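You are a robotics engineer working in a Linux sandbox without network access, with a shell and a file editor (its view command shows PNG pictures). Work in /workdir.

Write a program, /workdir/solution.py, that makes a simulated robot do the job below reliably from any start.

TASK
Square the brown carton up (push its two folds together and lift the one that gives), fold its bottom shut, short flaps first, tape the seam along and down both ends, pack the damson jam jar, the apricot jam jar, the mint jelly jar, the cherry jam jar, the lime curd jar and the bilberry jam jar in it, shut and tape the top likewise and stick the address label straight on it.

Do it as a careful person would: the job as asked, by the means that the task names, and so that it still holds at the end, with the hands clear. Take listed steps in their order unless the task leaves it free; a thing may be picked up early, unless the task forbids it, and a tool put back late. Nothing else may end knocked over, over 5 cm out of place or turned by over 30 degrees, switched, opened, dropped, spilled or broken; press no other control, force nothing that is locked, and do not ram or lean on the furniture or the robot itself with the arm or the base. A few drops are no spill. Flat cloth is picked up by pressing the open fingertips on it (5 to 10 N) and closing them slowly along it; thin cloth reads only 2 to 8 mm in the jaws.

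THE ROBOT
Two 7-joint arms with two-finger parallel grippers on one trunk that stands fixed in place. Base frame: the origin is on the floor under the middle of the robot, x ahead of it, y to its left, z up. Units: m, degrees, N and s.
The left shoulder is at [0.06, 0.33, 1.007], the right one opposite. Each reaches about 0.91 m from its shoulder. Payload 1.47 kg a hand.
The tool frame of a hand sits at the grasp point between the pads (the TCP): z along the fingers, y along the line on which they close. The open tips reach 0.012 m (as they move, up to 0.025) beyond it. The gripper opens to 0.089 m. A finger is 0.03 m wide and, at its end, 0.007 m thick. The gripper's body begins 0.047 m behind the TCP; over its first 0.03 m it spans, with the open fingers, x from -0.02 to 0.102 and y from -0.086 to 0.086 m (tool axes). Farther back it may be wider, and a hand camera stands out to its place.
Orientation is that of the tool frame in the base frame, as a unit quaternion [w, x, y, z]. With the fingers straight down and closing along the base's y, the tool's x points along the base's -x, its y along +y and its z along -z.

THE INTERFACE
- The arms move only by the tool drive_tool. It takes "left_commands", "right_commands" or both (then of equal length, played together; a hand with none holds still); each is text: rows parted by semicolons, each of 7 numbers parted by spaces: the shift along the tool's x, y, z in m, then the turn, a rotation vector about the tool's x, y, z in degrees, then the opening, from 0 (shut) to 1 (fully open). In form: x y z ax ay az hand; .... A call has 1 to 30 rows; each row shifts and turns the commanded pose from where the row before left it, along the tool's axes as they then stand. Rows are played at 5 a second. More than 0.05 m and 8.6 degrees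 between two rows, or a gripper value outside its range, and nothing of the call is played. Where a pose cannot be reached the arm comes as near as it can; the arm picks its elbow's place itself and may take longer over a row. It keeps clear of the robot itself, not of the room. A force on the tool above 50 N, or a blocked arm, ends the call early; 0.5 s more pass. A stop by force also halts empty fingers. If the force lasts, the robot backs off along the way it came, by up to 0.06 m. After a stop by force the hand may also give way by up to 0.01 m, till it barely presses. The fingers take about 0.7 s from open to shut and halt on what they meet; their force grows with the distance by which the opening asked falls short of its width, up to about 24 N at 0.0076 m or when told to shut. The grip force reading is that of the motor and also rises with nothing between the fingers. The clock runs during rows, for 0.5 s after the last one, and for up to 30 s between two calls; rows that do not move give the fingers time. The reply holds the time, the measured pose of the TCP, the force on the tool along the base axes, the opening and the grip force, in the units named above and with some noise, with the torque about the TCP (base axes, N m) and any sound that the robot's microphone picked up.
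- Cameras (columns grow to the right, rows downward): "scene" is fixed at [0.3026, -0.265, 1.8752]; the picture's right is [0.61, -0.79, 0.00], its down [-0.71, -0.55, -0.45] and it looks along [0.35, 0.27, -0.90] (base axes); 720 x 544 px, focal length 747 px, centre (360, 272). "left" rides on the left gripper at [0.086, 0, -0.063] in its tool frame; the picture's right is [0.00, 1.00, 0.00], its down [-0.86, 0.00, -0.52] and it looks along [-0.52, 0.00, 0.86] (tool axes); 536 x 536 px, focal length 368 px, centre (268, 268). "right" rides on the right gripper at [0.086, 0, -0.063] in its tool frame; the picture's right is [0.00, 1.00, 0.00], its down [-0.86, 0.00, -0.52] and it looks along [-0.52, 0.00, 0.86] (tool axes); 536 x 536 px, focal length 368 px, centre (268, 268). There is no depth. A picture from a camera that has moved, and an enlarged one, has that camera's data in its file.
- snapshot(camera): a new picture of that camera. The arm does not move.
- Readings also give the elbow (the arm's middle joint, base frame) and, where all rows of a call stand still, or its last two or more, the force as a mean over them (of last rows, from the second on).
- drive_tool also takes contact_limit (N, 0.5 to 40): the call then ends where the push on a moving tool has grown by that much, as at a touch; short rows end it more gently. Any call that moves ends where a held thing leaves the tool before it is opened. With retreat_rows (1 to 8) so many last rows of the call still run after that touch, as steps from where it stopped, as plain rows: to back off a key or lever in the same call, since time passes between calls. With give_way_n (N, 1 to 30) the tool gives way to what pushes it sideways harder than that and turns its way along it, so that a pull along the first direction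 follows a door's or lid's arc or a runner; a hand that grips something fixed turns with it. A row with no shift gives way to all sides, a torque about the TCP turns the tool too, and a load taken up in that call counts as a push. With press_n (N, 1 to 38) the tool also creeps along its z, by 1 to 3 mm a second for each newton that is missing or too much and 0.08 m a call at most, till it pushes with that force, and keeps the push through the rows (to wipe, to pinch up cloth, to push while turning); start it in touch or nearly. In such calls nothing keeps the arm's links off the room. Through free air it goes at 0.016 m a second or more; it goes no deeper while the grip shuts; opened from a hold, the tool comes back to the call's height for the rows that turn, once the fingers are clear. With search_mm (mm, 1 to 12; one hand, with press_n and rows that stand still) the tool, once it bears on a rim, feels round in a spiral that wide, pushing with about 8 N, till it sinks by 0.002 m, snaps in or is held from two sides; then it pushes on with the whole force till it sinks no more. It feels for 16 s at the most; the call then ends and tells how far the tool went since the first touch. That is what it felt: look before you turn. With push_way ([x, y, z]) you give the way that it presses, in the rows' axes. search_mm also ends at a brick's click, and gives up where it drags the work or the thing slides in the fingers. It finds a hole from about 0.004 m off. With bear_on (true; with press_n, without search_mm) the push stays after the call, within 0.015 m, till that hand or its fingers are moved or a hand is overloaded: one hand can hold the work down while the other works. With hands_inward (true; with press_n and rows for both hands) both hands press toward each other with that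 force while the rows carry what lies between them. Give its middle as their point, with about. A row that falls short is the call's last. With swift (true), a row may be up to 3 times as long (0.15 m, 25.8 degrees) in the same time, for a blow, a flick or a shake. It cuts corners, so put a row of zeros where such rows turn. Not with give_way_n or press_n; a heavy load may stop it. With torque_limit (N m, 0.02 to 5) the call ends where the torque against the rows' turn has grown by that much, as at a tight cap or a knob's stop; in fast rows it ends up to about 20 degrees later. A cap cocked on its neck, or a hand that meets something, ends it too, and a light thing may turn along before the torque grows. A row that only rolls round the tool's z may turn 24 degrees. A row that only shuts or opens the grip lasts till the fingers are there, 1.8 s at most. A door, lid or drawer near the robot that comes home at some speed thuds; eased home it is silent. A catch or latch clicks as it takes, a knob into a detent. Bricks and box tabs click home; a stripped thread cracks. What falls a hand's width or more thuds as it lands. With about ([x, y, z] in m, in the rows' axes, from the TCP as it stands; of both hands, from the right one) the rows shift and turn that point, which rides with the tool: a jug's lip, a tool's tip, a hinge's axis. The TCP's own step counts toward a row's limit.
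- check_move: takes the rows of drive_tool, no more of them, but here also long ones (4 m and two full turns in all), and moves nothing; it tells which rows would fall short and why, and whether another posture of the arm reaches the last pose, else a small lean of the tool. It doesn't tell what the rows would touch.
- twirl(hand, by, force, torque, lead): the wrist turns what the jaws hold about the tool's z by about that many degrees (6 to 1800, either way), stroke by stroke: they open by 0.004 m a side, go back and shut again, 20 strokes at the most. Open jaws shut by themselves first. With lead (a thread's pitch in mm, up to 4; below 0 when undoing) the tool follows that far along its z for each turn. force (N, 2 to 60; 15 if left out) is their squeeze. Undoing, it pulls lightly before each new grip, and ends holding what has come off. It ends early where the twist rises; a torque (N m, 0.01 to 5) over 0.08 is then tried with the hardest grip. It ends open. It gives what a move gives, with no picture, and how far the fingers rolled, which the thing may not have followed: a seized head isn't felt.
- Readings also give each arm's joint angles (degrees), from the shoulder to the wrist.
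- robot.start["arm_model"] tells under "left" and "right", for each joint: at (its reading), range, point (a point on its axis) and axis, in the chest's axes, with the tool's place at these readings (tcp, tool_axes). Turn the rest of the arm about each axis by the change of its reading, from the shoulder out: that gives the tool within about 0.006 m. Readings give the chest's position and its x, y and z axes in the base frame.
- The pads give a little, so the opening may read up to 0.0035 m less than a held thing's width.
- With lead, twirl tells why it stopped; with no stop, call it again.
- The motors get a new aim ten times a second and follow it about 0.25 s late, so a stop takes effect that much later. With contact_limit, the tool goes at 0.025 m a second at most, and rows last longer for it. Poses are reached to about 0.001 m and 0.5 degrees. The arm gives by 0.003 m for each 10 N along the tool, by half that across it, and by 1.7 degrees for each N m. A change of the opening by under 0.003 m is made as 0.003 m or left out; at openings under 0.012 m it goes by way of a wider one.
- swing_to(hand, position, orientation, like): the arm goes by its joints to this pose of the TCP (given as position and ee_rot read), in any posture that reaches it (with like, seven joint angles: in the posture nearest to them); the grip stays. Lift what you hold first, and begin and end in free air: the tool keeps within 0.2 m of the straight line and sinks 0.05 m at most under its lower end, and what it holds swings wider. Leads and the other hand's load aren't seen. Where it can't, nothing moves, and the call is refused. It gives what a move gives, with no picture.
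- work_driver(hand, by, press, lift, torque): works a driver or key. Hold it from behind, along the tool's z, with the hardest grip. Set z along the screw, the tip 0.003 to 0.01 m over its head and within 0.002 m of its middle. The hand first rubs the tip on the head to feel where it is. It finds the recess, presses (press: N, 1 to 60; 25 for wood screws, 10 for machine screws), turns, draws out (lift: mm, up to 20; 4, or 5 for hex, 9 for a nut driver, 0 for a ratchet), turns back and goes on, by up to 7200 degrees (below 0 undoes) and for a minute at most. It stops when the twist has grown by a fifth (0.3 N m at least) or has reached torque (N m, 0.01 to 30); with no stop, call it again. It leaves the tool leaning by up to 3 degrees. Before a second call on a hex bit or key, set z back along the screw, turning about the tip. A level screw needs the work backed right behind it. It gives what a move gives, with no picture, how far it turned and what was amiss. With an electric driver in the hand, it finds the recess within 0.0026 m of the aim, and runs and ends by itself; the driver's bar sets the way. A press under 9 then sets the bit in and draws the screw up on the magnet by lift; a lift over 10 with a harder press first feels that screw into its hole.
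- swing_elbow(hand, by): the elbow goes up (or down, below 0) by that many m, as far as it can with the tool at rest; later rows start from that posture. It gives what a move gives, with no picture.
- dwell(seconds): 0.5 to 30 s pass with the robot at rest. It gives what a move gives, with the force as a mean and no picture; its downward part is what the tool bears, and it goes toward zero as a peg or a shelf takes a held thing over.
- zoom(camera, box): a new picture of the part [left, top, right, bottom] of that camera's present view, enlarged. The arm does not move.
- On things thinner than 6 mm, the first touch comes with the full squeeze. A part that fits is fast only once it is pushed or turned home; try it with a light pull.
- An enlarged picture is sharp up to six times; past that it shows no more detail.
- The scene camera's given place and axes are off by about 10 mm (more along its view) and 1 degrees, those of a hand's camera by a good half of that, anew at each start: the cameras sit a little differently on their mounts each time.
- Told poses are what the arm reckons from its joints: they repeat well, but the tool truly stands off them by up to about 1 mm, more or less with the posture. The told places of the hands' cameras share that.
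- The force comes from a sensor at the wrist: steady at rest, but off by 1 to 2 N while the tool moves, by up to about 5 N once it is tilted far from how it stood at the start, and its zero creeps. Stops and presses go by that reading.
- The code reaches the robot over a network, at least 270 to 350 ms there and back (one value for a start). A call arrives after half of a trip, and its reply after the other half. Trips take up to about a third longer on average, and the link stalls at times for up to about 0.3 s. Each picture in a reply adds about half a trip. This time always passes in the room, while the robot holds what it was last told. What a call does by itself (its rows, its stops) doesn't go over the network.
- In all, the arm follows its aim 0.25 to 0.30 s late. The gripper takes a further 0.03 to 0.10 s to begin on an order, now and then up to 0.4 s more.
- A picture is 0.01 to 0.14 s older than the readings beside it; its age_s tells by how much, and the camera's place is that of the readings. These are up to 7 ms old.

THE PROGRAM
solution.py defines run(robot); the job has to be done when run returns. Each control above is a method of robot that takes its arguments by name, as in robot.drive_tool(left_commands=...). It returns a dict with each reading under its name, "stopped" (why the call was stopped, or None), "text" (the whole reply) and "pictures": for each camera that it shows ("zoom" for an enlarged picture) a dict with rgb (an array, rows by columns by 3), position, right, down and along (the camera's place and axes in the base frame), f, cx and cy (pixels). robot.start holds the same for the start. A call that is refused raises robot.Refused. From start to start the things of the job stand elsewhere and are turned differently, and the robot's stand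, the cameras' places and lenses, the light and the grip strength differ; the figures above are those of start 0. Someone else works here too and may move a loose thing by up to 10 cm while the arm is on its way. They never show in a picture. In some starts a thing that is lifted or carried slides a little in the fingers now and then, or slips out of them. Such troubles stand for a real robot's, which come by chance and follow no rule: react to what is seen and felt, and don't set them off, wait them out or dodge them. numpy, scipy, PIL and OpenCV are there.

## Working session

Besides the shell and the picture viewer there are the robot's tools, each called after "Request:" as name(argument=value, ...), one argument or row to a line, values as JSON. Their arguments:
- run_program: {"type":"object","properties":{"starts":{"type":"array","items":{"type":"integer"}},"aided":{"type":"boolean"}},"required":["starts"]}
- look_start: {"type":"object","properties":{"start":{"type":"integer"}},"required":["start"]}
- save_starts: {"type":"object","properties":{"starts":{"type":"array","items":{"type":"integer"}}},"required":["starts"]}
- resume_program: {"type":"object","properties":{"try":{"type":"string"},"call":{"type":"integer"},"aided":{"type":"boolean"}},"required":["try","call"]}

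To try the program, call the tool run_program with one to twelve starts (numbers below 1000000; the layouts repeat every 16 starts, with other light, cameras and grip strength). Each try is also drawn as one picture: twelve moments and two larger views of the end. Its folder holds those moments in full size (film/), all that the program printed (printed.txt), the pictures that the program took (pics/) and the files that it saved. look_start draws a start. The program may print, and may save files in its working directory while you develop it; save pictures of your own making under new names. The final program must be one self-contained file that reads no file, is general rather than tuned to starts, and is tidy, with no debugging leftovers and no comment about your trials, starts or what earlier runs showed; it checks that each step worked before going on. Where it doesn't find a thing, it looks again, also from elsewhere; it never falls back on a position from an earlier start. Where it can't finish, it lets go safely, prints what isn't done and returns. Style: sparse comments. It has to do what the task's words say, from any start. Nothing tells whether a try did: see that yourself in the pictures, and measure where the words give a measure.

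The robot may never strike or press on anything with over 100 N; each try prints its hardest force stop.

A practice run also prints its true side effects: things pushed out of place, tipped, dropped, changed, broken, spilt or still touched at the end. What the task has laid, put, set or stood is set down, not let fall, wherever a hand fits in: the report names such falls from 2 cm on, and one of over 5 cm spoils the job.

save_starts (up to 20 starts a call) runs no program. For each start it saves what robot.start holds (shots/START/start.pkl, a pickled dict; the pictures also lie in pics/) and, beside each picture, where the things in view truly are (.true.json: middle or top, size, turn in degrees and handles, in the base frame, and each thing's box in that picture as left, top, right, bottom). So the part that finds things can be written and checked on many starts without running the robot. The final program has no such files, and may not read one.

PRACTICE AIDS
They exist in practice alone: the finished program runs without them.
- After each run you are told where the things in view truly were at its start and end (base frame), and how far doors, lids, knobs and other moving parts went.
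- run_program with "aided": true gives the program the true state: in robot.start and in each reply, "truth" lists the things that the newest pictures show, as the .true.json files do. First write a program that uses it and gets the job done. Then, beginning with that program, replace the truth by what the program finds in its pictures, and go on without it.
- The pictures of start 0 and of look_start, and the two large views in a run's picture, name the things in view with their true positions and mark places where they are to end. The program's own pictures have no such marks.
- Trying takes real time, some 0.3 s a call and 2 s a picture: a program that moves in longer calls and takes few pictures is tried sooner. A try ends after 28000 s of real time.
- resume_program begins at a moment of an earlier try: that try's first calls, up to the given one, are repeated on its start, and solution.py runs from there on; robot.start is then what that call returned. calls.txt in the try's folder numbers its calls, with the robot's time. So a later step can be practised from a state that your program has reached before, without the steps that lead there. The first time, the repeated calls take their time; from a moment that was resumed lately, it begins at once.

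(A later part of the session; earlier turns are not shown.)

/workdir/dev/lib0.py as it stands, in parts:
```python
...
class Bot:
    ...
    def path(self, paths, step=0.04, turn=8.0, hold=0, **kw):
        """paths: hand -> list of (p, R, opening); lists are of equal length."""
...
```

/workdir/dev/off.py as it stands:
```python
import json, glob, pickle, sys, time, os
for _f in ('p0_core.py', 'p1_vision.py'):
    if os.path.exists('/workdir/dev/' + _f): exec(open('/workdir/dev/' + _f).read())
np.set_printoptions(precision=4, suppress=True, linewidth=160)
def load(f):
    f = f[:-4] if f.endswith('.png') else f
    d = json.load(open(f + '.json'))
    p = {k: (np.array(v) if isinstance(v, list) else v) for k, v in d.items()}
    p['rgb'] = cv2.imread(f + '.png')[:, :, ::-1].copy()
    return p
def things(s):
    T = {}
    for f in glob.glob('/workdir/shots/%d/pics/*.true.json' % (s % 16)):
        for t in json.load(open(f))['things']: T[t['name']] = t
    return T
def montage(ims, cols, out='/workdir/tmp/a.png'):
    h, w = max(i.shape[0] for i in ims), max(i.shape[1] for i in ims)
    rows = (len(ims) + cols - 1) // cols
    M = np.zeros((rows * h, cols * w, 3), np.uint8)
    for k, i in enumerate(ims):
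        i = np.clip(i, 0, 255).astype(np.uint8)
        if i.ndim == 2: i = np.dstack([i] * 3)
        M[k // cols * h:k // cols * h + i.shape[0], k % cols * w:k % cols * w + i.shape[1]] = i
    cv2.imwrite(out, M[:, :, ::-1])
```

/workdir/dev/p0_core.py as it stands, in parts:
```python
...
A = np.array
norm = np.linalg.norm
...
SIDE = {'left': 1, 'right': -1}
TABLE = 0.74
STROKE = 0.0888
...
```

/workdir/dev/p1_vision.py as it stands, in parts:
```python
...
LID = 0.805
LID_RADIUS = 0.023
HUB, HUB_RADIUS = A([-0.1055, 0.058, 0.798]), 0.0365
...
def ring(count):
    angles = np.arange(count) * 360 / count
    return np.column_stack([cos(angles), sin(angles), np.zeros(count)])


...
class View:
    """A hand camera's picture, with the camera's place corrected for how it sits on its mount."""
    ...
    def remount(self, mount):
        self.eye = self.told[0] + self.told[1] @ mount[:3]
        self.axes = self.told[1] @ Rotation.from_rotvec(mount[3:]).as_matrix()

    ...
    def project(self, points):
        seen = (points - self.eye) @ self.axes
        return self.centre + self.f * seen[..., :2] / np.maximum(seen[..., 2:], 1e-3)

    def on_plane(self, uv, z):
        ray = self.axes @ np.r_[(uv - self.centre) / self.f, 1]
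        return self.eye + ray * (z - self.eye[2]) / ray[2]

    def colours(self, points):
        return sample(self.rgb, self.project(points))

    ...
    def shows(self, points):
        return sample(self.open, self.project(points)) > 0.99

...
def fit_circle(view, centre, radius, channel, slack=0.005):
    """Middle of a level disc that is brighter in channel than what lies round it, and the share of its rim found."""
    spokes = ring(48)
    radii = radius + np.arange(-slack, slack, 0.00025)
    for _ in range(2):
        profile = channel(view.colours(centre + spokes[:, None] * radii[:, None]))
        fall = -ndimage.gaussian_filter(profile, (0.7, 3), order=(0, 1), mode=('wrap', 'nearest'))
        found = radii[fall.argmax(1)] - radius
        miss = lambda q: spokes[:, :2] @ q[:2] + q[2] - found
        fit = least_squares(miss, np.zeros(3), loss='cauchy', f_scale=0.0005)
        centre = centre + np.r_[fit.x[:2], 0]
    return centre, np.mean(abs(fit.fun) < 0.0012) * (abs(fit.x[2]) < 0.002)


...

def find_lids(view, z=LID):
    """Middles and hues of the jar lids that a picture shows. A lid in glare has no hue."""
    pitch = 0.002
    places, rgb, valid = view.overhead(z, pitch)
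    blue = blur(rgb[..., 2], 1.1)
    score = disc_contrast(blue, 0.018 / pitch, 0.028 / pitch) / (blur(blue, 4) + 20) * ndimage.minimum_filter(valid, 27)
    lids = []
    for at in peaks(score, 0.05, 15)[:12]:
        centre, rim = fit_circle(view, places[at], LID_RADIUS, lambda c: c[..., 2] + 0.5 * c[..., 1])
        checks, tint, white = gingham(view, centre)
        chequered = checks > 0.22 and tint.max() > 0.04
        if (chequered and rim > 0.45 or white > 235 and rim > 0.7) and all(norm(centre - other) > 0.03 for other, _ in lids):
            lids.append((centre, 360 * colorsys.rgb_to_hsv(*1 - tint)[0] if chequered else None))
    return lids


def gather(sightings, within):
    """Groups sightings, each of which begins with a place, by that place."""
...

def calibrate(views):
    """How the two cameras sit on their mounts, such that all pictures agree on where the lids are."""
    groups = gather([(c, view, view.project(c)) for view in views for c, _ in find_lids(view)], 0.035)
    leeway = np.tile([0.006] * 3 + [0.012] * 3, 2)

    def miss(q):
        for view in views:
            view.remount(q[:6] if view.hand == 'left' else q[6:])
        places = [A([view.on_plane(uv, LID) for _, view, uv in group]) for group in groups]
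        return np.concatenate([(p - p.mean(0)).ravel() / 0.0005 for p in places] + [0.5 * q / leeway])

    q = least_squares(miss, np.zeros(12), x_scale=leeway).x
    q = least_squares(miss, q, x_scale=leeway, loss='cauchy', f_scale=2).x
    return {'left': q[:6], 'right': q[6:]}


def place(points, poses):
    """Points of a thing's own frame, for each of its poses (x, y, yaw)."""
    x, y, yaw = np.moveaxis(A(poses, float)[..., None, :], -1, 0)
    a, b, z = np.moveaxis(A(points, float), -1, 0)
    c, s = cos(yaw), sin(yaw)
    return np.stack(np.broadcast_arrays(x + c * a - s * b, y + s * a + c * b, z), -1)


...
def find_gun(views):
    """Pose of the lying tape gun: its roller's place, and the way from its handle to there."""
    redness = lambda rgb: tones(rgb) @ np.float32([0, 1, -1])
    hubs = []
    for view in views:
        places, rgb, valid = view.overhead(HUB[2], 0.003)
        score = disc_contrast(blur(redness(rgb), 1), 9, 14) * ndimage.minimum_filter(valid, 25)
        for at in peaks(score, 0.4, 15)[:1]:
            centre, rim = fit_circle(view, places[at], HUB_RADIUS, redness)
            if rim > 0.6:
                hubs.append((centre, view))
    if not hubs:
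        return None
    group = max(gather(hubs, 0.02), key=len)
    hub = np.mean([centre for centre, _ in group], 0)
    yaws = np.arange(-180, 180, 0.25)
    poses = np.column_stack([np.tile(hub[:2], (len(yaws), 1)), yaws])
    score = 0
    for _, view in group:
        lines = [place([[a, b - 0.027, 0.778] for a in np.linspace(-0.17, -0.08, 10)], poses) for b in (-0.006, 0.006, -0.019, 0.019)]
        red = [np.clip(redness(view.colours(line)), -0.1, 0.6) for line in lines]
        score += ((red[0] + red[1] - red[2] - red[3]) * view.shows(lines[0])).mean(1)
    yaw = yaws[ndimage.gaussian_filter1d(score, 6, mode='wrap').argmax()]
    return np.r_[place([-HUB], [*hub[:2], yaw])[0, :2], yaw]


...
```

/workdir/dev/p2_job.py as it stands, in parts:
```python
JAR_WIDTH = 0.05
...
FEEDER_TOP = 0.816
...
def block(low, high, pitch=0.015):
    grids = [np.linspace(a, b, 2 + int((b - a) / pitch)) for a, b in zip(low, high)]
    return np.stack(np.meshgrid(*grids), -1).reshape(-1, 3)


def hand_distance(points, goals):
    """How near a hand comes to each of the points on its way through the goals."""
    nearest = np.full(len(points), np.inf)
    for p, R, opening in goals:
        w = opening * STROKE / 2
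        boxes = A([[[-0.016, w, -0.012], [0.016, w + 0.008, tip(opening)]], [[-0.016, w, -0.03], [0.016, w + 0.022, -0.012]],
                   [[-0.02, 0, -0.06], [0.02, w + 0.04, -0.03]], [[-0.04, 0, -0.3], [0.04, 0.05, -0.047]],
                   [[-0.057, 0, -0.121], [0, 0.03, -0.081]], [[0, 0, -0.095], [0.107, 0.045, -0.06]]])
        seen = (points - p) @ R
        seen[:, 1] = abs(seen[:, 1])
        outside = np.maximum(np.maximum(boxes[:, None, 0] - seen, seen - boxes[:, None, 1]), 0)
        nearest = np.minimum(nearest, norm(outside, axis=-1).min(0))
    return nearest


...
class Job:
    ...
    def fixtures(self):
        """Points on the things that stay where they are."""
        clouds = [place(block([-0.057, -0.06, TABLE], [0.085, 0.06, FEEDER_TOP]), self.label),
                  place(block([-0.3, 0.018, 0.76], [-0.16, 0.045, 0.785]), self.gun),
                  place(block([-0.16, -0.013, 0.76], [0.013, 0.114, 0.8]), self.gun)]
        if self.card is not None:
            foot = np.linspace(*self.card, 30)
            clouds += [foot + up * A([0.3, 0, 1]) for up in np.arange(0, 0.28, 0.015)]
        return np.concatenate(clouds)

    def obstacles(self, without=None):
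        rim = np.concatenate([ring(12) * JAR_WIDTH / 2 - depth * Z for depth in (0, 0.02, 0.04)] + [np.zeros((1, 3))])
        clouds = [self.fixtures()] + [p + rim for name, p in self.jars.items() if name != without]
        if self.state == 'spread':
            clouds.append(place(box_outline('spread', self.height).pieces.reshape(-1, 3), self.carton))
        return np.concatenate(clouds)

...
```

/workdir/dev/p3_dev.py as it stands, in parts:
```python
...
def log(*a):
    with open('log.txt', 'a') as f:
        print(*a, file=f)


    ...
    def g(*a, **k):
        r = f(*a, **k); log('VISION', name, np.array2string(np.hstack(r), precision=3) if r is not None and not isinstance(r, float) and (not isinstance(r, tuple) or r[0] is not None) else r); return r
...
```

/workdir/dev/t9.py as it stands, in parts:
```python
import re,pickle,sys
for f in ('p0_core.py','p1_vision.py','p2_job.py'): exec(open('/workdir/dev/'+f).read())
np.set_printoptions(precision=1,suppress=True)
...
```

```bash
cd /workdir/dev; ls ../runs/050_start11/pics/*.png | tr '\n' ' ' | sed 's#../runs/050_start11/pics/##g'; echo; grep -n "snaps\|SNAG\|STEP" ../runs/050_start11/log.txt | cut -c1-150 | head -60; python3 -c "
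import json
T=json.load(open('/workdir/runs/050_start11/truth_004.json'))
for n,t in T.items(): print(n, {k:v for k,v in t.items() if k!='name'})
" | cut -c1-250 | head -20
```

```text
000_left.png 000_right.png 000_scene.png 006_left.png 007_right.png 009_left.png 010_right.png 013_left.png 014_right.png 017_left.png 018_right.png 025_left.png 033_left.png 034_right.png 036_left.png 037_right.png 040_left.png 041_right.png 044_left.png 045_right.png 053_left.png 061_left.png 062_right.png 064_left.png 065_right.png 068_left.png 069_right.png 071_left.png 072_right.png 079_left.png 086_left.png 087_right.png 090_left.png 091_right.png 093_left.png 094_right.png 097_left.png 098_right.png 104_left.png 111_left.png 112_right.png 115_left.png 116_right.png 118_left.png 119_right.png 121_left.png 122_right.png 129_left.png 134_scene.png 
1:=== STEP 0 square the carton up survey after call 0
5:[4 t=11] snaps look_round:906<survey:966 left Bb=0 Bt=0 Bw=178 Lt=0 in [0.535, 0.142, 0.828] yaw -79.0 tilt 0
6:[5 t=11] snaps look_round:906<survey:966 right Bb=0 Bt=0 Bw=178 Lt=0 in [0.535, 0.142, 0.828] yaw -79.0 tilt 0
8:[7 t=16] snaps look_round:906<survey:966 left Fb=0 Lb=0 Lw=2 in [0.535, 0.142, 0.828] yaw -79.0
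9:[8 t=16] snaps look_round:906<survey:966 right Fb=0 Lb=0 Lw=2 in [0.535, 0.142, 0.828] yaw -79.0
11:[10 t=20] snaps look_round:906<survey:966 left Lb=0 Lt=0 Lw=2 in [0.535, 0.142, 0.828] yaw -79.0 tilt 0
12:[11 t=20] snaps look_round:906<survey:966 right Lb=0 Lt=0 Lw=2 in [0.535, 0.142, 0.828] yaw -79.0 tilt 0
14:[13 t=24] snaps look_round:906<survey:966 left Bb=0 Bw=178 Fb=0 Ft=0 Lb=0 Lt=0 Lw=2 in [0.535, 0.142, 0.828] yaw -79.0
15:[14 t=24] snaps look_round:906<survey:966 right Bb=0 Bw=178 Fb=0 Ft=0 Lb=0 Lt=0 Lw=2 in [0.535, 0.142, 0.828] yaw -79.0
22:=== STEP 1 square the carton up square after call 17
24:[19 t=42] snaps pick_jar:1062<park:1095 left Bt=0 Ft=0 Lb=0 Lt=0 Lw=2 in [0.535, 0.142, 0.828] yaw -79.0 tilt 0
25:SNAG ('the mint jelly jar is not where it was',) pick_jar 1063
31:[25 t=56] snaps look_round:906<survey:966 left Bb=0 Bw=178 Rb=-0 Rt=-0 Rw=2 in [0.535, 0.142, 0.828] yaw -79.0 tilt 0
32:[26 t=56] snaps look_round:906<survey:966 right Bb=0 Bw=178 Rb=-0 Rt=-0 Rw=2 in [0.535, 0.142, 0.828] yaw -79.0 tilt 0
34:[28 t=61] snaps look_round:906<survey:966 left Lb=0 Lw=2 in [0.535, 0.142, 0.828] yaw -79.0
35:[29 t=61] snaps look_round:906<survey:966 right Lb=0 Lw=2 in [0.535, 0.142, 0.828] yaw -79.0
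37:[31 t=65] snaps look_round:906<survey:966 left Lt=0 Lw=2 in [0.535, 0.142, 0.828] yaw -79.0 tilt 0
38:[32 t=65] snaps look_round:906<survey:966 right Lt=0 Lw=2 in [0.535, 0.142, 0.828] yaw -79.0 tilt 0
40:[34 t=70] snaps look_round:906<survey:966 left Bt=0 Bw=178 Fb=0 Ft=0 Lb=0 Lt=0 Lw=2 in [0.535, 0.142, 0.828] yaw -79.0
41:[35 t=70] snaps look_round:906<survey:966 right Bt=0 Bw=178 Fb=0 Ft=0 Lb=0 Lt=0 Lw=2 in [0.535, 0.142, 0.828] yaw -79.0
49:[40 t=90] snaps pick_jar:1062<park:1095 left Bt=0 Ft=0 Lb=0 Lt=0 Lw=2 in [0.535, 0.142, 0.828] yaw -79.0 tilt 0
50:SNAG ('the mint jelly jar is not where it was',) pick_jar 1063
56:[46 t=104] snaps look_round:906<survey:966 left Bb=0 Bw=178 Rb=-0 Rt=-0 Rw=2 in [0.535, 0.142, 0.828] yaw -79.0 tilt 0
57:[47 t=104] snaps look_round:906<survey:966 right Bb=0 Bt=0 Bw=178 in [0.535, 0.142, 0.828] yaw -79.0 tilt 0
59:[49 t=108] snaps look_round:906<survey:966 left Lb=0 in [0.535, 0.142, 0.828] yaw -79.0
60:[50 t=108] snaps look_round:906<survey:966 right Lb=0 in [0.535, 0.142, 0.828] yaw -79.0
62:[52 t=113] snaps look_round:906<survey:966 left Lb=0 Lt=0 Lw=2 in [0.535, 0.142, 0.828] yaw -79.0 tilt 0
63:[53 t=113] snaps look_round:906<survey:966 right Lb=0 Lt=0 Lw=2 in [0.535, 0.142, 0.828] yaw -79.0 tilt 0
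65:[55 t=118] snaps look_round:906<survey:966 left Bb=0 Bw=178 Fb=0 Ft=0 Lb=0 Lt=0 Lw=2 in [0.535, 0.142, 0.828] yaw -79.0
66:[56 t=118] snaps look_round:906<survey:966 right Bb=0 Bw=178 Fb=0 Ft=0 Lb=0 Lt=0 Lw=2 in [0.535, 0.142, 0.828] yaw -79.0
74:[61 t=132] snaps pick_jar:1062<park:1095 left Bt=0 Ft=0 Lb=0 Lt=0 Lw=2 in [0.535, 0.142, 0.828] yaw -79.0 tilt 0
75:SNAG ('the mint jelly jar is not where it was',) pick_jar 1063
81:[67 t=144] snaps look_round:906<survey:966 left Bb=0 Bw=178 Rb=-0 Rt=-0 Rw=2 in [0.535, 0.142, 0.828] yaw -79.0 tilt 0
82:[68 t=144] snaps look_round:906<survey:966 right Bb=0 Bt=0 Bw=178 Lt=0 Lw=2 in [0.535, 0.142, 0.828] yaw -79.0 tilt 0
84:[70 t=149] snaps look_round:906<survey:966 left Fb=0 Lb=0 Lw=2 in [0.535, 0.142, 0.828] yaw -79.0
85:[71 t=149] snaps look_round:906<survey:966 right Fb=0 Lb=0 Lw=2 in [0.535, 0.142, 0.828] yaw -79.0
87:[73 t=154] snaps look_round:906<survey:966 left Lb=0 Lt=0 Lw=2 in [0.535, 0.142, 0.828] yaw -79.0 tilt 0
88:[74 t=154] snaps look_round:906<survey:966 right Lb=0 Lt=0 Lw=2 in [0.535, 0.142, 0.828] yaw -79.0 tilt 0
90:[76 t=158] snaps look_round:906<survey:966 left Bb=0 Bw=178 Fb=0 Ft=0 Lb=0 Lt=0 Lw=2 in [0.535, 0.142, 0.828] yaw -79.0
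91:[77 t=158] snaps look_round:906<survey:966 right Bb=0 Bw=178 Fb=0 Ft=0 Lb=0 Lt=0 Lw=2 in [0.535, 0.142, 0.828] yaw -79.0
99:[82 t=172] snaps pick_jar:1062<park:1095 left Bt=0 Ft=0 Lb=0 Lt=0 Lw=2 in [0.535, 0.142, 0.828] yaw -79.0 tilt 0
100:SNAG ('the mint jelly jar is not where it was',) pick_jar 1063
106:[88 t=185] snaps look_round:906<survey:966 left Bb=0 Bw=178 Rb=-0 Rt=-0 Rw=2 in [0.535, 0.142, 0.828] yaw -79.0 tilt 0
107:[89 t=185] snaps look_round:906<survey:966 right Bb=0 Bw=178 Rb=-0 Rt=-0 Rw=2 in [0.535, 0.142, 0.828] yaw -79.0 tilt 0
109:[91 t=189] snaps look_round:906<survey:966 left Lb=0 Lw=2 in [0.535, 0.142, 0.828] yaw -79.0 tilt 0
110:[92 t=189] snaps look_round:906<survey:966 right Lb=0 Lw=2 in [0.535, 0.142, 0.828] yaw -79.0 tilt 0
112:[94 t=194] snaps look_round:906<survey:966 left Lt=0 Lw=2 in [0.535, 0.142, 0.828] yaw -79.0 tilt 0
113:[95 t=194] snaps look_round:906<survey:966 right Lt=0 Lw=2 in [0.535, 0.142, 0.828] yaw -79.0 tilt 0
115:[97 t=199] snaps look_round:906<survey:966 left Bt=0 Bw=178 Fb=0 Ft=0 Lb=0 Lt=0 Lw=2 in [0.535, 0.142, 0.828] yaw -79.0
116:[98 t=199] snaps look_round:906<survey:966 right Bt=0 Bw=178 Fb=0 Ft=0 Lb=0 Lt=0 Lw=2 in [0.535, 0.142, 0.828] yaw -79.0
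124:[103 t=219] snaps pick_jar:1062<park:1095 left Bt=0 Ft=0 Lb=0 Lt=0 Lw=2 in [0.535, 0.142, 0.828] yaw -79.0 tilt 0
125:SNAG ('the mint jelly jar is not where it was',) pick_jar 1063
150:[107 t=226] snaps <module>:74<_run_code:88 scene Fb=0 Lb=0 Lw=2 in [0.535, 0.142, 0.828] yaw -79.0 tilt 0
brown carton {'centre': [0.579, 0.151, 0.742], 'size': [0.24, 0.101, 0.004], 'yaw': -79.0, 'tilt': 0, 'foot_top_z': [0.74, 0.743]}
damson jam jar {'centre': [0.482, 0.353, 0.772], 'size': [0.05, 0.05, 0.065], 'yaw': 134.0, 'tilt': 0, 'foot_top_z': [0.74, 0.805]}
brown carton inside {'top': [0.535, 0.142, 0.828], 'size': [0.228, 0.158], 'yaw': -79.0}
apricot jam jar {'centre': [0.813, 0.154, 0.772], 'size': [0.05, 0.05, 0.065], 'yaw': 55.0, 'tilt': 0, 'foot_top_z': [0.74, 0.805]}
mint jelly jar {'centre': [0.773, 0.298, 0.772], 'size': [0.05, 0.05, 0.065], 'yaw': 29.0, 'tilt': 0, 'foot_top_z': [0.74, 0.805]}
cherry jam jar {'centre': [0.471, -0.196, 0.772], 'size': [0.05, 0.05, 0.065], 'yaw': 80.0, 'tilt': 0, 'foot_top_z': [0.74, 0.805]}
lime curd jar {'centre': [0.692, -0.223, 0.772], 'size': [0.05, 0.05, 0.065], 'yaw': -71.0, 'tilt': 0, 'foot_top_z': [0.74, 0.805]}
bilberry jam jar {'centre': [0.772, -0.194, 0.772], 'size': [0.05, 0.05, 0.065], 'yaw': -4.0, 'tilt': 0, 'foot_top_z': [0.74, 0.805]}
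address label {'centre': [0.619, 0.427, 0.816], 'size': [0.076, 0.114, 0.0], 'yaw': -89.0, 'tilt': 0, 'foot_top_z': [0.815, 0.816]}
label feeder {'centre': [0.645, 0.427, 0.777], 'size': [0.12, 0.118, 0.075], 'yaw': -89.0, 'tilt': 0, 'foot_top_z': [0.74, 0.815]}
brown carton back bottom flap {'centre': [0.52, -0.034, 0.752], 'handles': [[0.494, -0.079, 0.752]], 'moves': 'turns', 'axis': [0.2, -0.98, 0.0], 'pivot': [0.563, -0.025, 0.752], 'now': 0.0, 'shut_open': [90.0, 0.0]}
brown carton back wall {'centre': [0.612, -0.015, 0.752], 'moves': 'turns', 'axis': [-0.98, -0.2, 0.0], 'pivot': [0.636, -0.133, 0.75], 'now': 178.0, 'shut_open': [90.0, 0.0]}
red tape gun {'centre': [0.629, -0.335, 0.769], 'size': [0.307, 0.125, 0.058], 'yaw': 0.0, 'tilt': 0, 'foot_top_z': [0.74, 0.798], 'handles': [[0.535, -0.352, 0.769]]}
brown carton back top flap {'centre': [0.704, 0.003, 0.752], 'handles': [[0.738, 0.01, 0.752]], 'moves': 'turns', 'axis': [-0.2, 0.98, 0.0], 'pivot': [0.662, -0.005, 0.752], 'now': 0.0, 'shut_open': [90.0, 0.0]}
brown carton left top flap {'centre': [0.66, 0.203, 0.749], 'handles': [[0.694, 0.21, 0.749]], 'moves': 'turns', 'axis': [-0.2, 0.98, -0.03], 'pivot': [0.618, 0.195, 0.749], 'now': 0.0, 'shut_open': [90.0, 0.0]}
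```

```bash
cd /workdir/dev; cat > cal.py <<'E'
exec(open('/workdir/dev/off.py').read())
import re
def run_views(run):
    """all hand pictures with their truth, in order"""
    pics = sorted(glob.glob(run + '/pics/*_left.png') + glob.glob(run + '/pics/*_right.png'))
    pics = [p for p in pics if not os.path.basename(p).startswith('000')]
    snaps = [(int(m[1]), m[2], m[3]) for m in re.finditer(r'^\[(\d+) t=\d+\] snaps (\S+) (left|right)', open(run + '/log.txt').read(), re.M)]
    out = []
    for p, (n, who, hand) in zip(pics, snaps):
        f = run + '/truth_%03d.json' % n
        out.append((p, n, who, hand, json.load(open(f)) if os.path.exists(f) else {}))
    return out
if __name__ == '__main__':
  for run in sys.argv[1:]:
    run = '/workdir/runs/' + run
    vs = run_views(run)
    views = [View(load(p), hand, 0.0888, np.zeros(6)) for p, n, who, hand, T in vs[:8]]
    T = {}
    for v in vs[:8]: T.update(v[4])
    true = {n: A([*t['centre'][:2], LID]) for n, t in T.items() if 'jar' in n}
    obs = []
    for view in views:
        for c, hue in find_lids(view):
            n = min(true, key=lambda n: norm(true[n] - c))
            if norm(true[n] - c) < 0.04: obs.append((view, view.project(c), true[n]))
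    leeway = np.tile([0.006] * 3 + [0.012] * 3, 2)
    def miss(q):
        for view in views: view.remount(q[:6] if view.hand == 'left' else q[6:])
        return np.concatenate([(v.on_plane(uv, LID) - p)[:2] / 0.0005 for v, uv, p in obs] + [0.2 * q / leeway])
    r = least_squares(miss, np.zeros(12), x_scale=leeway)
    for v in views: v.remount(np.zeros(6))
    m = calibrate(views)
    print(os.path.basename(run), len(obs), 'true', (1000 * r.x).round(0), 'rms %.1f' % (0.5 * np.std(r.fun[:-12])), '\n   cal ', (1000 * np.r_[m['left'], m['right']]).round(0), 'err', np.round(1000 * np.max([norm(v.on_plane(uv, LID) - p) for v, uv, p in obs]), 1), 'f', views[0].f, views[1].f)
E
python3 cal.py 050_start11 050_start13 050_start15 043_start32 044_start54 050_start28
```

```text
050_start11 15 true [ 3.  2. 11. 13. -5. -0. -8.  5. 11. 27. 12. 11.] rms 1.1 
   cal  [-0. -5. 22.  1. -1.  7.  1. -7.  8.  1. -8. -5.] err 9.9 f 368.4 368.4
050_start13 18 true [ 3. -0. -6. -1. -4. -1. -1. -6. 14. -6.  6.  2.] rms 0.5 
   cal  [ 2. -3. -6. -7. -2. -1.  2. -4. 11. -1. -3. 10.] err 2.3 f 368.4 368.4
050_start15 17 true [  4.  -3. -19.  -2.  12.  -8.   2.  -4.   1.  -4.  -5.   2.] rms 0.4 
   cal  [  8.  -2. -15.   1.   3.  -7.   1.  -2.   2.  -0.  -3.   3.] err 1.6 f 368.4 368.4
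043_start32 15 true [  76.   24.    3.   35. -168.  -16.   -8.   -3.    8.   -4.   -2.   15.] rms 8.1 
   cal  [-10.   7. -14.  -3.  -7.  -9.  -8.  -6.   4. -13.  -3.   4.] err 52.8 f 368.4 368.4
044_start54 21 true [  8.   2. -10.  -5. -15.   0.  -3.   4. -14.  12.   6.   1.] rms 0.7 
   cal  [ -0.   1. -12.  -7.   4.  -1.  -1.   2. -15.   8.   3.  -1.] err 1.8 f 368.4 368.4
050_start28 18 true [  6.  -1. -10.  -9.   2.  -0.   7.   3.   4.   4.  10.  12.] rms 0.5 
   cal  [ 1. -0. -7. -6. 12.  4.  8. -0.  5. -3.  9. 12.] err 2.1 f 368.4 368.4
```

```bash
cd /workdir/dev; for s in 0 1 2 3 11 15; do python3 -c "
import json
print([ (json.load(open('/workdir/shots/$s/pics/000_%s.json'%c))['f']) for c in ('scene','left','right')])"; done
cat > /tmp/c2.py <<'E'
import sys; sys.argv=sys.argv[:1]+sys.argv[1:]
__name__='x'
exec(open('/workdir/dev/cal.py').read())
def circ(view, centre, radius=LID_RADIUS, slack=0.005):
    channel = lambda c: c[..., 2] + 0.5 * c[..., 1]
    spokes = ring(48)
    radii = radius + np.arange(-slack, slack, 0.00025)
    for _ in range(2):
        profile = channel(view.colours(centre + spokes[:, None] * radii[:, None]))
        fall = -ndimage.gaussian_filter(profile, (0.7, 3), order=(0, 1), mode=('wrap', 'nearest'))
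        found = radii[fall.argmax(1)] - radius
        miss = lambda q: spokes[:, :2] @ q[:2] + q[2] - found
        fit = least_squares(miss, np.zeros(3), loss='cauchy', f_scale=0.0005)
        centre = centre + np.r_[fit.x[:2], 0]
    return centre, np.mean(abs(fit.fun) < 0.0012), fit.x[2]
for run in sys.argv[1:]:
    run = '/workdir/runs/' + run
    vs = run_views(run)
    mounts = pickle.load(open(run + '/state_01.pkl', 'rb'))['job']['mounts']
    print(run)
    for p, n, who, hand, T in vs[:8] + [v for v in vs if 'pick_jar' in v[2]][:6]:
        view = View(load(p), hand, 0.0888 if 'pick' not in who else 0.85*STROKE, mounts[hand])
        true = {n: A([*t['centre'][:2], LID]) for n, t in T.items() if 'jar' in n}
        s = ''
        for name, t in true.items():
            if not view.shows(t[None] + ring(8) * 0.025).all(): continue
            c, rim, dr = circ(view, t)
            s += ' | %s d=%.2f e(%.1f %.1f) rim %.2f dr %.1f' % (name[:3], norm(view.eye - t), *(1000 * (c - t)[:2]), rim, 1000 * dr)
        print(n, who[:6], hand[0], s)
E
python3 /tmp/c2.py 050_start11 050_start15
```

```text
[747.1, 368.4, 368.4]
[571.8, 368.4, 368.4]
[503.1, 368.4, 368.4]
[613.6, 368.4, 368.4]
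[747.3, 368.4, 368.4]
[747.3, 368.4, 368.4]
/workdir/runs/050_start11
4 look_r l  | dam d=0.41 e(3.7 0.6) rim 1.00 dr -1.2 | apr d=0.53 e(-3.8 0.2) rim 0.35 dr -0.1 | min d=0.46 e(-5.8 -1.1) rim 0.90 dr -1.1
5 look_r r  | lim d=0.42 e(-2.2 2.5) rim 1.00 dr -0.4
7 look_r l  | dam d=0.46 e(3.7 1.1) rim 0.96 dr -1.0 | apr d=0.57 e(0.0 -0.3) rim 0.42 dr -0.3 | min d=0.54 e(-5.1 -1.1) rim 0.98 dr -0.8
8 look_r r 
10 look_r l 
11 look_r r  | che d=0.46 e(-1.2 0.6) rim 0.98 dr -0.5 | lim d=0.51 e(-2.3 2.5) rim 1.00 dr -0.4 | bil d=0.55 e(-3.3 2.3) rim 0.96 dr -0.2
13 look_r l  | dam d=0.42 e(3.5 0.9) rim 0.90 dr -1.2 | min d=0.46 e(-5.2 -1.3) rim 1.00 dr -0.8
14 look_r r  | che d=0.47 e(-1.1 0.6) rim 0.92 dr -0.9 | lim d=0.47 e(-2.4 2.4) rim 1.00 dr -0.5 | bil d=0.51 e(-3.5 2.5) rim 0.96 dr -0.3
19 pick_j l  | min d=0.16 e(2.4 -1.7) rim 0.98 dr -2.4
40 pick_j l  | min d=0.16 e(2.4 -1.8) rim 1.00 dr -2.4
61 pick_j l  | min d=0.16 e(2.4 -2.0) rim 1.00 dr -2.4
82 pick_j l  | min d=0.16 e(2.3 -1.8) rim 1.00 dr -2.4
103 pick_j l  | min d=0.16 e(2.5 -1.7) rim 1.00 dr -2.4
/workdir/runs/050_start15
4 look_r l  | dam d=0.50 e(1.1 1.2) rim 0.98 dr -0.7 | apr d=0.46 e(1.5 0.4) rim 1.00 dr -0.8 | min d=0.48 e(0.9 1.2) rim 0.98 dr -0.8
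5 look_r r  | che d=0.45 e(0.6 -0.0) rim 0.92 dr -0.5 | lim d=0.44 e(0.5 -0.1) rim 1.00 dr -0.2
7 look_r l  | dam d=0.48 e(1.0 1.2) rim 1.00 dr -0.5 | apr d=0.48 e(1.4 0.1) rim 1.00 dr -0.7 | min d=0.49 e(0.8 1.2) rim 0.96 dr -0.6
8 look_r r  | lim d=0.41 e(0.7 0.2) rim 1.00 dr -0.4
10 look_r l 
11 look_r r  | che d=0.48 e(0.6 0.1) rim 0.90 dr -0.5 | lim d=0.49 e(0.8 0.3) rim 1.00 dr -0.3 | bil d=0.56 e(0.6 -0.5) rim 0.94 dr -0.2
13 look_r l  | apr d=0.45 e(1.4 0.3) rim 0.96 dr -0.7 | min d=0.41 e(0.8 1.3) rim 0.98 dr -0.6
14 look_r r  | che d=0.42 e(0.7 -0.5) rim 1.00 dr -0.3 | lim d=0.42 e(0.6 0.3) rim 1.00 dr -0.3 | bil d=0.53 e(0.9 -0.6) rim 0.98 dr -0.3
19 pick_j r  | lim d=0.19 e(1.5 -0.2) rim 1.00 dr -0.6
30 pick_j l  | min d=0.20 e(-0.3 -0.2) rim 0.92 dr -1.0
41 pick_j l  | dam d=0.20 e(-0.9 -0.2) rim 1.00 dr -1.1
52 pick_j r  | bil d=0.18 e(1.9 -0.3) rim 1.00 dr -0.8
188 pick_j l  | dam d=0.20 e(-0.8 0.1) rim 0.81 dr -1.1 | min d=0.19 e(-1.1 1.9) rim 1.00 dr -1.1
201 pick_j l  | apr d=0.20 e(-0.6 -0.2) rim 1.00 dr -1.0
```

```bash
cd /workdir/dev; cp p0_core.py p0_core.v4; cp p1_vision.py p1_vision.v4; cp p2_job.py p2_job.v4
python3 - <<'E'
s = open('p1_vision.py').read()
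s = s.replace("LID_RADIUS = 0.023", "LID_RADIUS = 0.0221")
s = s.replace('''    """Middle of a level disc that is brighter in channel than what lies round it, and the share of its rim found."""''',
 '''    """Middle and radius of a level disc that is brighter in channel than what lies round it, and the share of its rim found."""''')
s = s.replace("return centre, np.mean(abs(fit.fun) < 0.0012) * (abs(fit.x[2]) < 0.002)", "return centre, radius + fit.x[2], np.mean(abs(fit.fun) < 0.0012) * (abs(fit.x[2]) < 0.003)")
s = s.replace("def find_lids(view, z=LID):", '''def fit_lid(view, centre):
    return fit_circle(view, centre, LID_RADIUS, lambda rgb: rgb[..., 2] + 0.5 * rgb[..., 1])


def find_lids(view, z=LID):''')
s = s.replace("centre, rim = fit_circle(view, places[at], LID_RADIUS, lambda c: c[..., 2] + 0.5 * c[..., 1])", "centre, _, rim = fit_lid(view, places[at])")
s = s.replace("centre, rim = fit_circle(view, places[at], HUB_RADIUS, redness)", "centre, _, rim = fit_circle(view, places[at], HUB_RADIUS, redness)")
old = s[s.index("def calibrate(views):"):s.index("def place(points, poses):")]
new = '''def calibrate(views):
    """How the two cameras sit on their mounts, such that all pictures agree on the lids' places and show their true size."""
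    sightings = [(c, view, view.project(c), view.project(c + fit_lid(view, c)[1] * X)) for view in views for c, _ in find_lids(view)]
    groups = gather(sightings, 0.035)
    leeway = np.tile([0.004, 0.004, 0.008, 0.008, 0.008, 0.008], 2)

    def miss(q):
        for view in views:
            view.remount(q[:6] if view.hand == 'left' else q[6:])
        places = [A([view.on_plane(uv, LID) for _, view, uv, _ in group]) for group in groups]
        sizes = [(norm(view.on_plane(rim, LID) - view.on_plane(uv, LID)) - LID_RADIUS) / (0.005 * norm(view.eye - c) ** 2)
                 for c, view, uv, rim in sightings]
        return np.concatenate([(p - p.mean(0)).ravel() / 0.0005 for p in places] + [sizes, 0.6 * q / leeway])

    q = least_squares(miss, np.zeros(12), x_scale=leeway, loss='soft_l1').x
    q = least_squares(miss, q, x_scale=leeway, loss='cauchy', f_scale=2).x
    return {'left': q[:6], 'right': q[6:]}


'''
s = s.replace(old, new)
open('p1_vision.py', 'w').write(s)
E
cat > /tmp/c3.py <<'E'
import sys
__name__='x'
exec(open('/workdir/dev/cal.py').read())
from multiprocessing import Pool
def one(run):
    vs = run_views(run)
    old = pickle.load(open(run + '/state_01.pkl', 'rb'))['job']['mounts']
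    mk = lambda v: View(load(v[0]), v[3], 0.0888 if 'pick' not in v[2] else 0.85*STROKE, np.zeros(6))
    far = [mk(v) for v in vs[:8]]
    firsts = [next((v for v in vs if 'pick_jar' in v[2] and v[3] == h), None) for h in SIDE]
    close = [mk(v) for v in firsts if v]
    test = [(mk(v), v[4], 'pick' in v[2]) for v in vs[:8] + [v for v in vs if 'pick_jar' in v[2]][:10]]
    m1 = calibrate(far)
    for v in far: v.remount(np.zeros(6))
    m2 = calibrate(far + close)
    s = os.path.basename(run)
    for m in (old, m1, m2):
        e = {0: [], 1: []}; dr = []
        for view, T, near in test:
            view.remount(m[view.hand])
            true = [A([*t['centre'][:2], LID]) for n, t in T.items() if 'jar' in n and t['centre'][2] < 0.775]
            for c, _ in find_lids(view):
                d = min([norm(c - t) for t in true] + [1])
                if d < 0.015:
                    e[near].append(d)
                    if near and norm(view.eye - c) < 0.23: dr.append(fit_lid(view, c)[1])
        s += ' | z %3.0f %3.0f far %.1f near %.1f r %.1f' % (1000 * m['left'][2], 1000 * m['right'][2], 1000 * max(e[0]), 1000 * max(e[1] or [0]), 1000 * np.mean(dr or [0]))
    return s
runs = [r for r in sorted(glob.glob('/workdir/runs/04[2-9]_*') + glob.glob('/workdir/runs/050_*')) if os.path.exists(r + '/state_01.pkl') and os.path.exists(r + '/truth_004.json')]
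with Pool(6) as p:
    for s in p.imap(one, runs): print(s)
E
nproc; OMP_NUM_THREADS=1 python3 /tmp/c3.py
```

```text
2Traceback (most recent call last):
  File "/tmp/c3.py", line 31, in <module>
    for s in p.imap(one, runs): print(s)
             ~~~~~~^^^^^^^^^^^
    raise value
    put(task)
    ~~~^^^^^^
    self._send_bytes(_ForkingPickler.dumps(obj))
                     ~~~~~~~~~~~~~~~~~~~~~^^^^^
    cls(buf, protocol).dump(obj)
    ~~~~~~~~~~~~~~~~~~~~~~~^^^^^
_pickle.PicklingError: Can't pickle <function one at 0x7f20c3779580>: import of module 'x' failed
```

```bash
cd /workdir/dev; sed -i 's/^with Pool(6) as p:/if 1:/; s/p.imap(one, runs): print(s)/map(one, runs): print(s, flush=True)/' /tmp/c3.py; time OMP_NUM_THREADS=1 python3 /tmp/c3.py
```

```text
042_start16 | z   6   5 far 2.3 near 2.5 r 22.2 | z   7   8 far 3.4 near 2.2 r 22.0 | z   7   6 far 1.1 near 2.2 r 22.1
042_start17 | z -15   6 far 3.8 near 3.4 r 22.2 | z -14   7 far 3.8 near 4.0 r 22.0 | z -14   6 far 3.3 near 3.3 r 22.1
042_start18 | z   7  -6 far 1.9 near 2.8 r 22.4 | z   6  -4 far 2.2 near 2.6 r 22.2 | z   9  -4 far 2.4 near 1.9 r 22.1
042_start19 | z  -1   0 far 2.0 near 2.5 r 22.3 | z   0   2 far 2.4 near 1.9 r 22.2 | z   1   2 far 2.6 near 1.9 r 22.2
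042_start22 | z   1 -11 far 2.2 near 2.2 r 22.3 | z   4 -11 far 1.9 near 1.8 r 22.2 | z   5 -11 far 1.9 near 1.7 r 22.1
043_start32 | z -14   4 far 3.6 near 3.9 r 22.2 | z -17  10 far 2.8 near 1.1 r 22.1 | z -17  10 far 2.1 near 2.0 r 22.1
043_start33 | z   8  -1 far 4.2 near 1.9 r 22.1 | z   5   1 far 2.2 near 2.6 r 22.1 | z   4   1 far 2.2 near 2.6 r 22.1
043_start34 | z  -8  -1 far 5.7 near 3.6 r 22.3 | z  -4  -2 far 2.7 near 3.1 r 22.1 | z  -6  -1 far 3.6 near 2.8 r 22.1
043_start35 | z   3  -5 far 2.7 near 5.4 r 22.4 | z   7  -4 far 1.4 near 1.7 r 22.2 | z   8  -4 far 1.5 near 1.8 r 22.1
044_start49 | z   9  -3 far 2.1 near 2.0 r 22.2 | z  11  -1 far 2.4 near 2.0 r 22.0 | z  10  -2 far 2.0 near 1.7 r 22.1
044_start52 | z  -7   2 far 2.0 near 1.8 r 22.3 | z  -6   2 far 1.9 near 1.4 r 22.3 | z  -2   2 far 1.6 near 3.1 r 22.2
044_start53 | z  -9   9 far 2.8 near 3.5 r 22.3 | z  -9  10 far 2.6 near 3.3 r 22.3 | z  -8  12 far 1.9 near 2.6 r 22.1
044_start54 | z -12 -15 far 1.8 near 1.5 r 22.3 | z -12 -15 far 1.8 near 1.5 r 22.2 | z -12 -15 far 1.7 near 1.3 r 22.3
044_start55 | z  -3   1 far 3.1 near 1.8 r 22.2 | z  -1   3 far 3.3 near 2.2 r 22.0 | z  -6   6 far 6.1 near 2.0 r 22.1
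044_start56 | z   0   3 far 1.6 near 2.5 r 22.1 | z   1   4 far 1.7 near 2.3 r 22.0 | z  -0   4 far 1.6 near 1.6 r 22.1
049_start10 | z -12  -7 far 1.2 near 2.9 r 22.3 | z -12  -7 far 1.3 near 3.0 r 22.3 | z -12  -7 far 1.4 near 2.0 r 22.3
049_start52 | z  -7   2 far 2.2 near 2.2 r 22.5 | z  -6   2 far 2.1 near 1.5 r 22.4 | z  -2   2 far 1.8 near 3.1 r 22.2
049_start55 | z  -3   1 far 3.4 near 1.7 r 22.2 | z  -2   3 far 3.3 near 1.6 r 22.0 | z  -6   6 far 3.4 near 1.8 r 22.1
049_start9 | z  -0  -5 far 2.4 near 3.2 r 22.3 | z   4  -5 far 2.5 near 3.3 r 22.1 | z   3  -4 far 2.6 near 2.0 r 22.2
050_start11 | z  22   8 far 9.9 near 3.1 r 20.6 | z  22  11 far 9.5 near 3.0 r 20.7 | z  11  11 far 4.1 near 1.9 r 22.1
050_start13 | z  -6  11 far 2.3 near 3.0 r 22.4 | z  -3  15 far 1.9 near 2.9 r 22.1 | z  -4  16 far 2.6 near 2.4 r 22.0
050_start15 | z -15   2 far 1.6 near 2.3 r 22.1 | z -14   2 far 2.0 near 2.9 r 22.0 | z -16   2 far 1.3 near 2.4 r 22.2
050_start28 | z  -7   5 far 2.1 near 1.5 r 22.1 | z  -4   6 far 2.5 near 2.0 r 21.9 | z  -7   6 far 2.1 near 1.5 r 22.1
050_start55 | z  -2   1 far 3.5 near 1.7 r 22.1 | z  -1   3 far 3.3 near 1.9 r 21.9 | z  -6   7 far 3.9 near 2.0 r 22.1
real	3m21.302s
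user	3m14.658s
sys	0m6.851s
```

```bash
cd /workdir/dev
cat > /tmp/g.py <<'E'
import sys
__name__='x'
exec(open('/workdir/dev/cal.py').read())
run='/workdir/runs/050_start15'
vs = run_views(run)
job = pickle.load(open(run + '/state_07.pkl', 'rb'))['job']
v = [v for v in vs if 'take_gun' in v[2]][0]
view = View(load(v[0]), 'right', 0.0888, job['mounts']['right'])
gun = find_gun([view]); print(gun)
a, b = np.meshgrid(np.arange(-0.32, 0.04, 0.0005), np.arange(0.14, -0.04, -0.0005))
ims=[]
for z in (0.798, 0.775):
    im = view.colours(place(np.dstack([a, b, a*0+z]).reshape(-1,3), gun)).reshape(*a.shape, 3)
    im[::40] = 255*0.5+im[::40]*0.5; im[:, ::40] = 255*0.5+im[:, ::40]*0.5
    ims.append(im)
montage(ims, 1)
for s in range(16):
    T = things(s); g = T['red tape gun']; c = [t for n, t in T.items() if 'card' in n and 'carton' not in n]
    print(s, g['centre'][:2], g['yaw'], [(t['centre'], t['size'], t['yaw']) for t in c])
E
python3 /tmp/g.py
```

```text
[ 0.7207 -0.5336  0.    ]Traceback (most recent call last):
  File "/tmp/g.py", line 18, in <module>
    T = things(s); g = T['red tape gun']; c = [t for n, t in T.items() if 'card' in n and 'carton' not in n]
                       ~^^^^^^^^^^^^^^^^
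KeyError: 'red tape gun'
```

View /workdir/tmp/a.png

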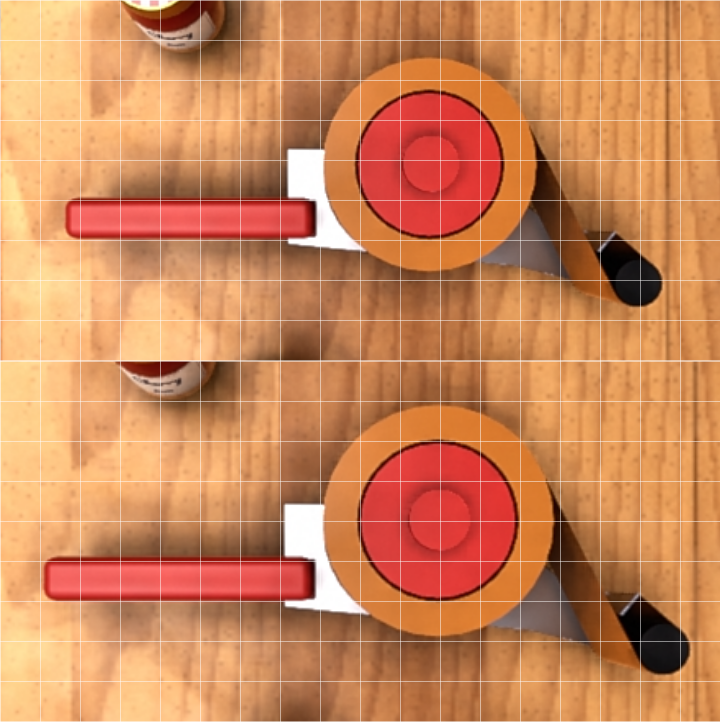

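```bash
cd /workdir/dev; cat > /tmp/g.py <<'E'
exec(open('/workdir/dev/off.py').read())
seen=set()
for f in sorted(glob.glob('/workdir/runs/04[2-9]*/state_01.pkl')+glob.glob('/workdir/runs/05*/state_01.pkl')):
    s=int(f.split('start')[1].split('/')[0])
    if s%16 in seen: continue
    seen.add(s%16)
    d = pickle.load(open(f,'rb'))['job']
    print(s%16, d['gun'].round(2), d['work'][0].round(3), None if d['card'] is None else d['card'][:,:2].round(2).ravel())
E
python3 /tmp/g.py
```

```text
0 [ 0.82 -0.43  0.  ] 0.597 [ 0.93 -0.14  0.86  0.25]
1 [ 0.67 -0.43 -1.  ] 0.555 [ 0.77 -0.27  0.82  0.14]
2 [ 0.77 -0.53  0.25] 0.555 [ 0.91 -0.15  0.88  0.18]
3 [ 0.72 -0.58  1.  ] 0.555 [ 0.81 -0.36  0.81  0.06]
6 [ 0.77 -0.48  0.5 ] 0.555 [ 0.84 -0.14  0.92  0.26]
4 [ 0.82 -0.53  0.25] 0.597 [ 0.91 -0.3   0.91  0.1 ]
5 [ 0.72 -0.43 -0.25] 0.555 [ 0.84 -0.34  0.81  0.08]
7 [ 0.77 -0.44 -0.75] 0.555 [ 0.87 -0.21  0.86  0.2 ]
8 [ 0.72 -0.48  0.  ] 0.555 [ 0.84 -0.24  0.74  0.16]
10 [ 0.77 -0.48  0.  ] 0.555 [ 0.9  -0.21  0.89  0.2 ]
9 [ 0.72 -0.48  0.25] 0.555 [ 0.81 -0.25  0.81  0.15]
11 [ 0.77 -0.38  0.25] 0.555 [ 0.9  -0.06  0.86  0.35]
13 [ 0.72 -0.43 -0.5 ] 0.555 [ 0.77 -0.31  0.76  0.11]
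14 [ 0.82 -0.48 -0.5 ] 0.6 [ 0.92 -0.21  0.92  0.16]
15 [ 0.72 -0.53  0.5 ] 0.555 [ 0.85 -0.25  0.86  0.16]
12 [ 0.77 -0.43 -0.25] 0.555 [ 0.83 -0.22  0.91  0.18]
```

```bash
cd /workdir/dev; python3 - <<'E'
s = open('p2_job.py').read()
def rep(a, b):
    global s
    assert s.count(a) == 1, (s.count(a), a)
    s = s.replace(a, b)
rep('''        clouds = [place(block([-0.057, -0.06, TABLE], [0.085, 0.06, FEEDER_TOP]), self.label),
                  place(block([-0.3, 0.018, 0.76], [-0.16, 0.045, 0.785]), self.gun),
                  place(block([-0.16, -0.013, 0.76], [0.013, 0.114, 0.8]), self.gun)]
''', '''        gun = [block([-0.295, 0.021, 0.76], [-0.16, 0.043, 0.785]), block([-0.06, -0.013, 0.76], [0.013, 0.03, HUB[2]]), drum(HUB, 0.054)]
        clouds = [place(block([-0.057, -0.06, TABLE], [0.085, 0.06, FEEDER_TOP]), self.label), place(np.concatenate(gun), self.gun)]
''')
rep('''        rim = np.concatenate([ring(12) * JAR_WIDTH / 2 - depth * Z for depth in (0, 0.02, 0.04)] + [np.zeros((1, 3))])
        clouds = [self.fixtures()] + [p + rim for name, p in self.jars.items() if name != without]
''', '''        clouds = [self.fixtures()] + [drum(p, JAR_WIDTH / 2) for name, p in self.jars.items() if name != without]
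''')
rep('''def hand_distance(points, goals):''', '''def drum(top, radius):
    rim = ring(int(500 * radius)) * radius
    return top + np.concatenate([rim - depth * Z for depth in (0, 0.02, 0.04)] + [0.6 * rim[::2], 0.2 * rim[::6]])


def hand_distance(points, goals):''')
open('p2_job.py', 'w').write(s)
E
grep -n "SNAG\|STEP" ../runs/050_start55/log.txt | tail -12; ls ../runs/050_start55/state*; cat fake.py | head -30
```

```text
1:=== STEP 0 square the carton up survey after call 0
21:=== STEP 1 square the carton up square after call 16
49:SNAG ('the right hand missed its grip',) grip 250
83:SNAG ('there is no way to grip the cherry jam jar',) pick_jar 1057
106:SNAG ('there is no way to grip the cherry jam jar',) pick_jar 1057
129:SNAG ('there is no way to grip the cherry jam jar',) pick_jar 1057
152:SNAG ('there is no way to grip the cherry jam jar',) pick_jar 1057
../runs/050_start55/state_00.pkl
../runs/050_start55/state_01.pkl
import traceback, sys
for _f in ('p0_core.py', 'p1_vision.py', 'p2_job.py'):
    exec(compile(open('/workdir/dev/' + _f).read().replace('felt = (arms', 'felt = push #'), _f, 'exec'))
print(hanging(-90)[:, 1])
class Fake:
    class Refused(Exception): pass
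    def __init__(s):
        s.p = {h: (A([0.42, 0.33 * k, 1.12]), hanging(0), 1.0) for h, k in SIDE.items()}
        s.t = 0; s.start = s.reply(); s.worst = {}
    def reply(s):
        r = {'chest position': [0, 0, 1.007], 'text': 'heard: rip snap', 'stopped': None, 'clock': s.t}
        for h, (p, R, o) in s.p.items():
            x, y, z, w = Rotation.from_matrix(R).as_quat()
            r.update({h + '_position': p, h + '_ee_rot': [w, x, y, z], h + '_opening': o * STROKE, h + '_wrist_force': [0, 0, 0], h + '_joint angles': [0] * 7})
        return r
    def drive_tool(s, **kw):
        who = [f.name + ':' + str(f.lineno) for f in traceback.extract_stack()[:-1] if f.filename == 'p2_job.py'][:1]
        for h in SIDE:
            if h + '_commands' not in kw: continue
            p, R, o = s.p[h]; ds = []
            rows = kw[h + '_commands'].split(';')
            for row in rows:
                v = A(row.split(), float)
                assert norm(v[:3]) < 0.05 and norm(v[3:6]) < 8.6 and 0 <= v[6] <= 1, (who, v)
                p = p + R @ v[:3]; R = R @ Rotation.from_rotvec(v[3:6], degrees=True).as_matrix(); o = v[6]
                ds.append(norm(p - WRIST * R[:, 2] - [0.06, 0.33 * SIDE[h], 1.007]))
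            s.p[h] = p, R, o
            if max(ds) > 0.68 or min(ds) < 0.24: print('   ', who, h, '%.3f %.3f' % (min(ds), max(ds)))
        s.t += len(rows) / 5 + 0.9
        return s.reply()
```

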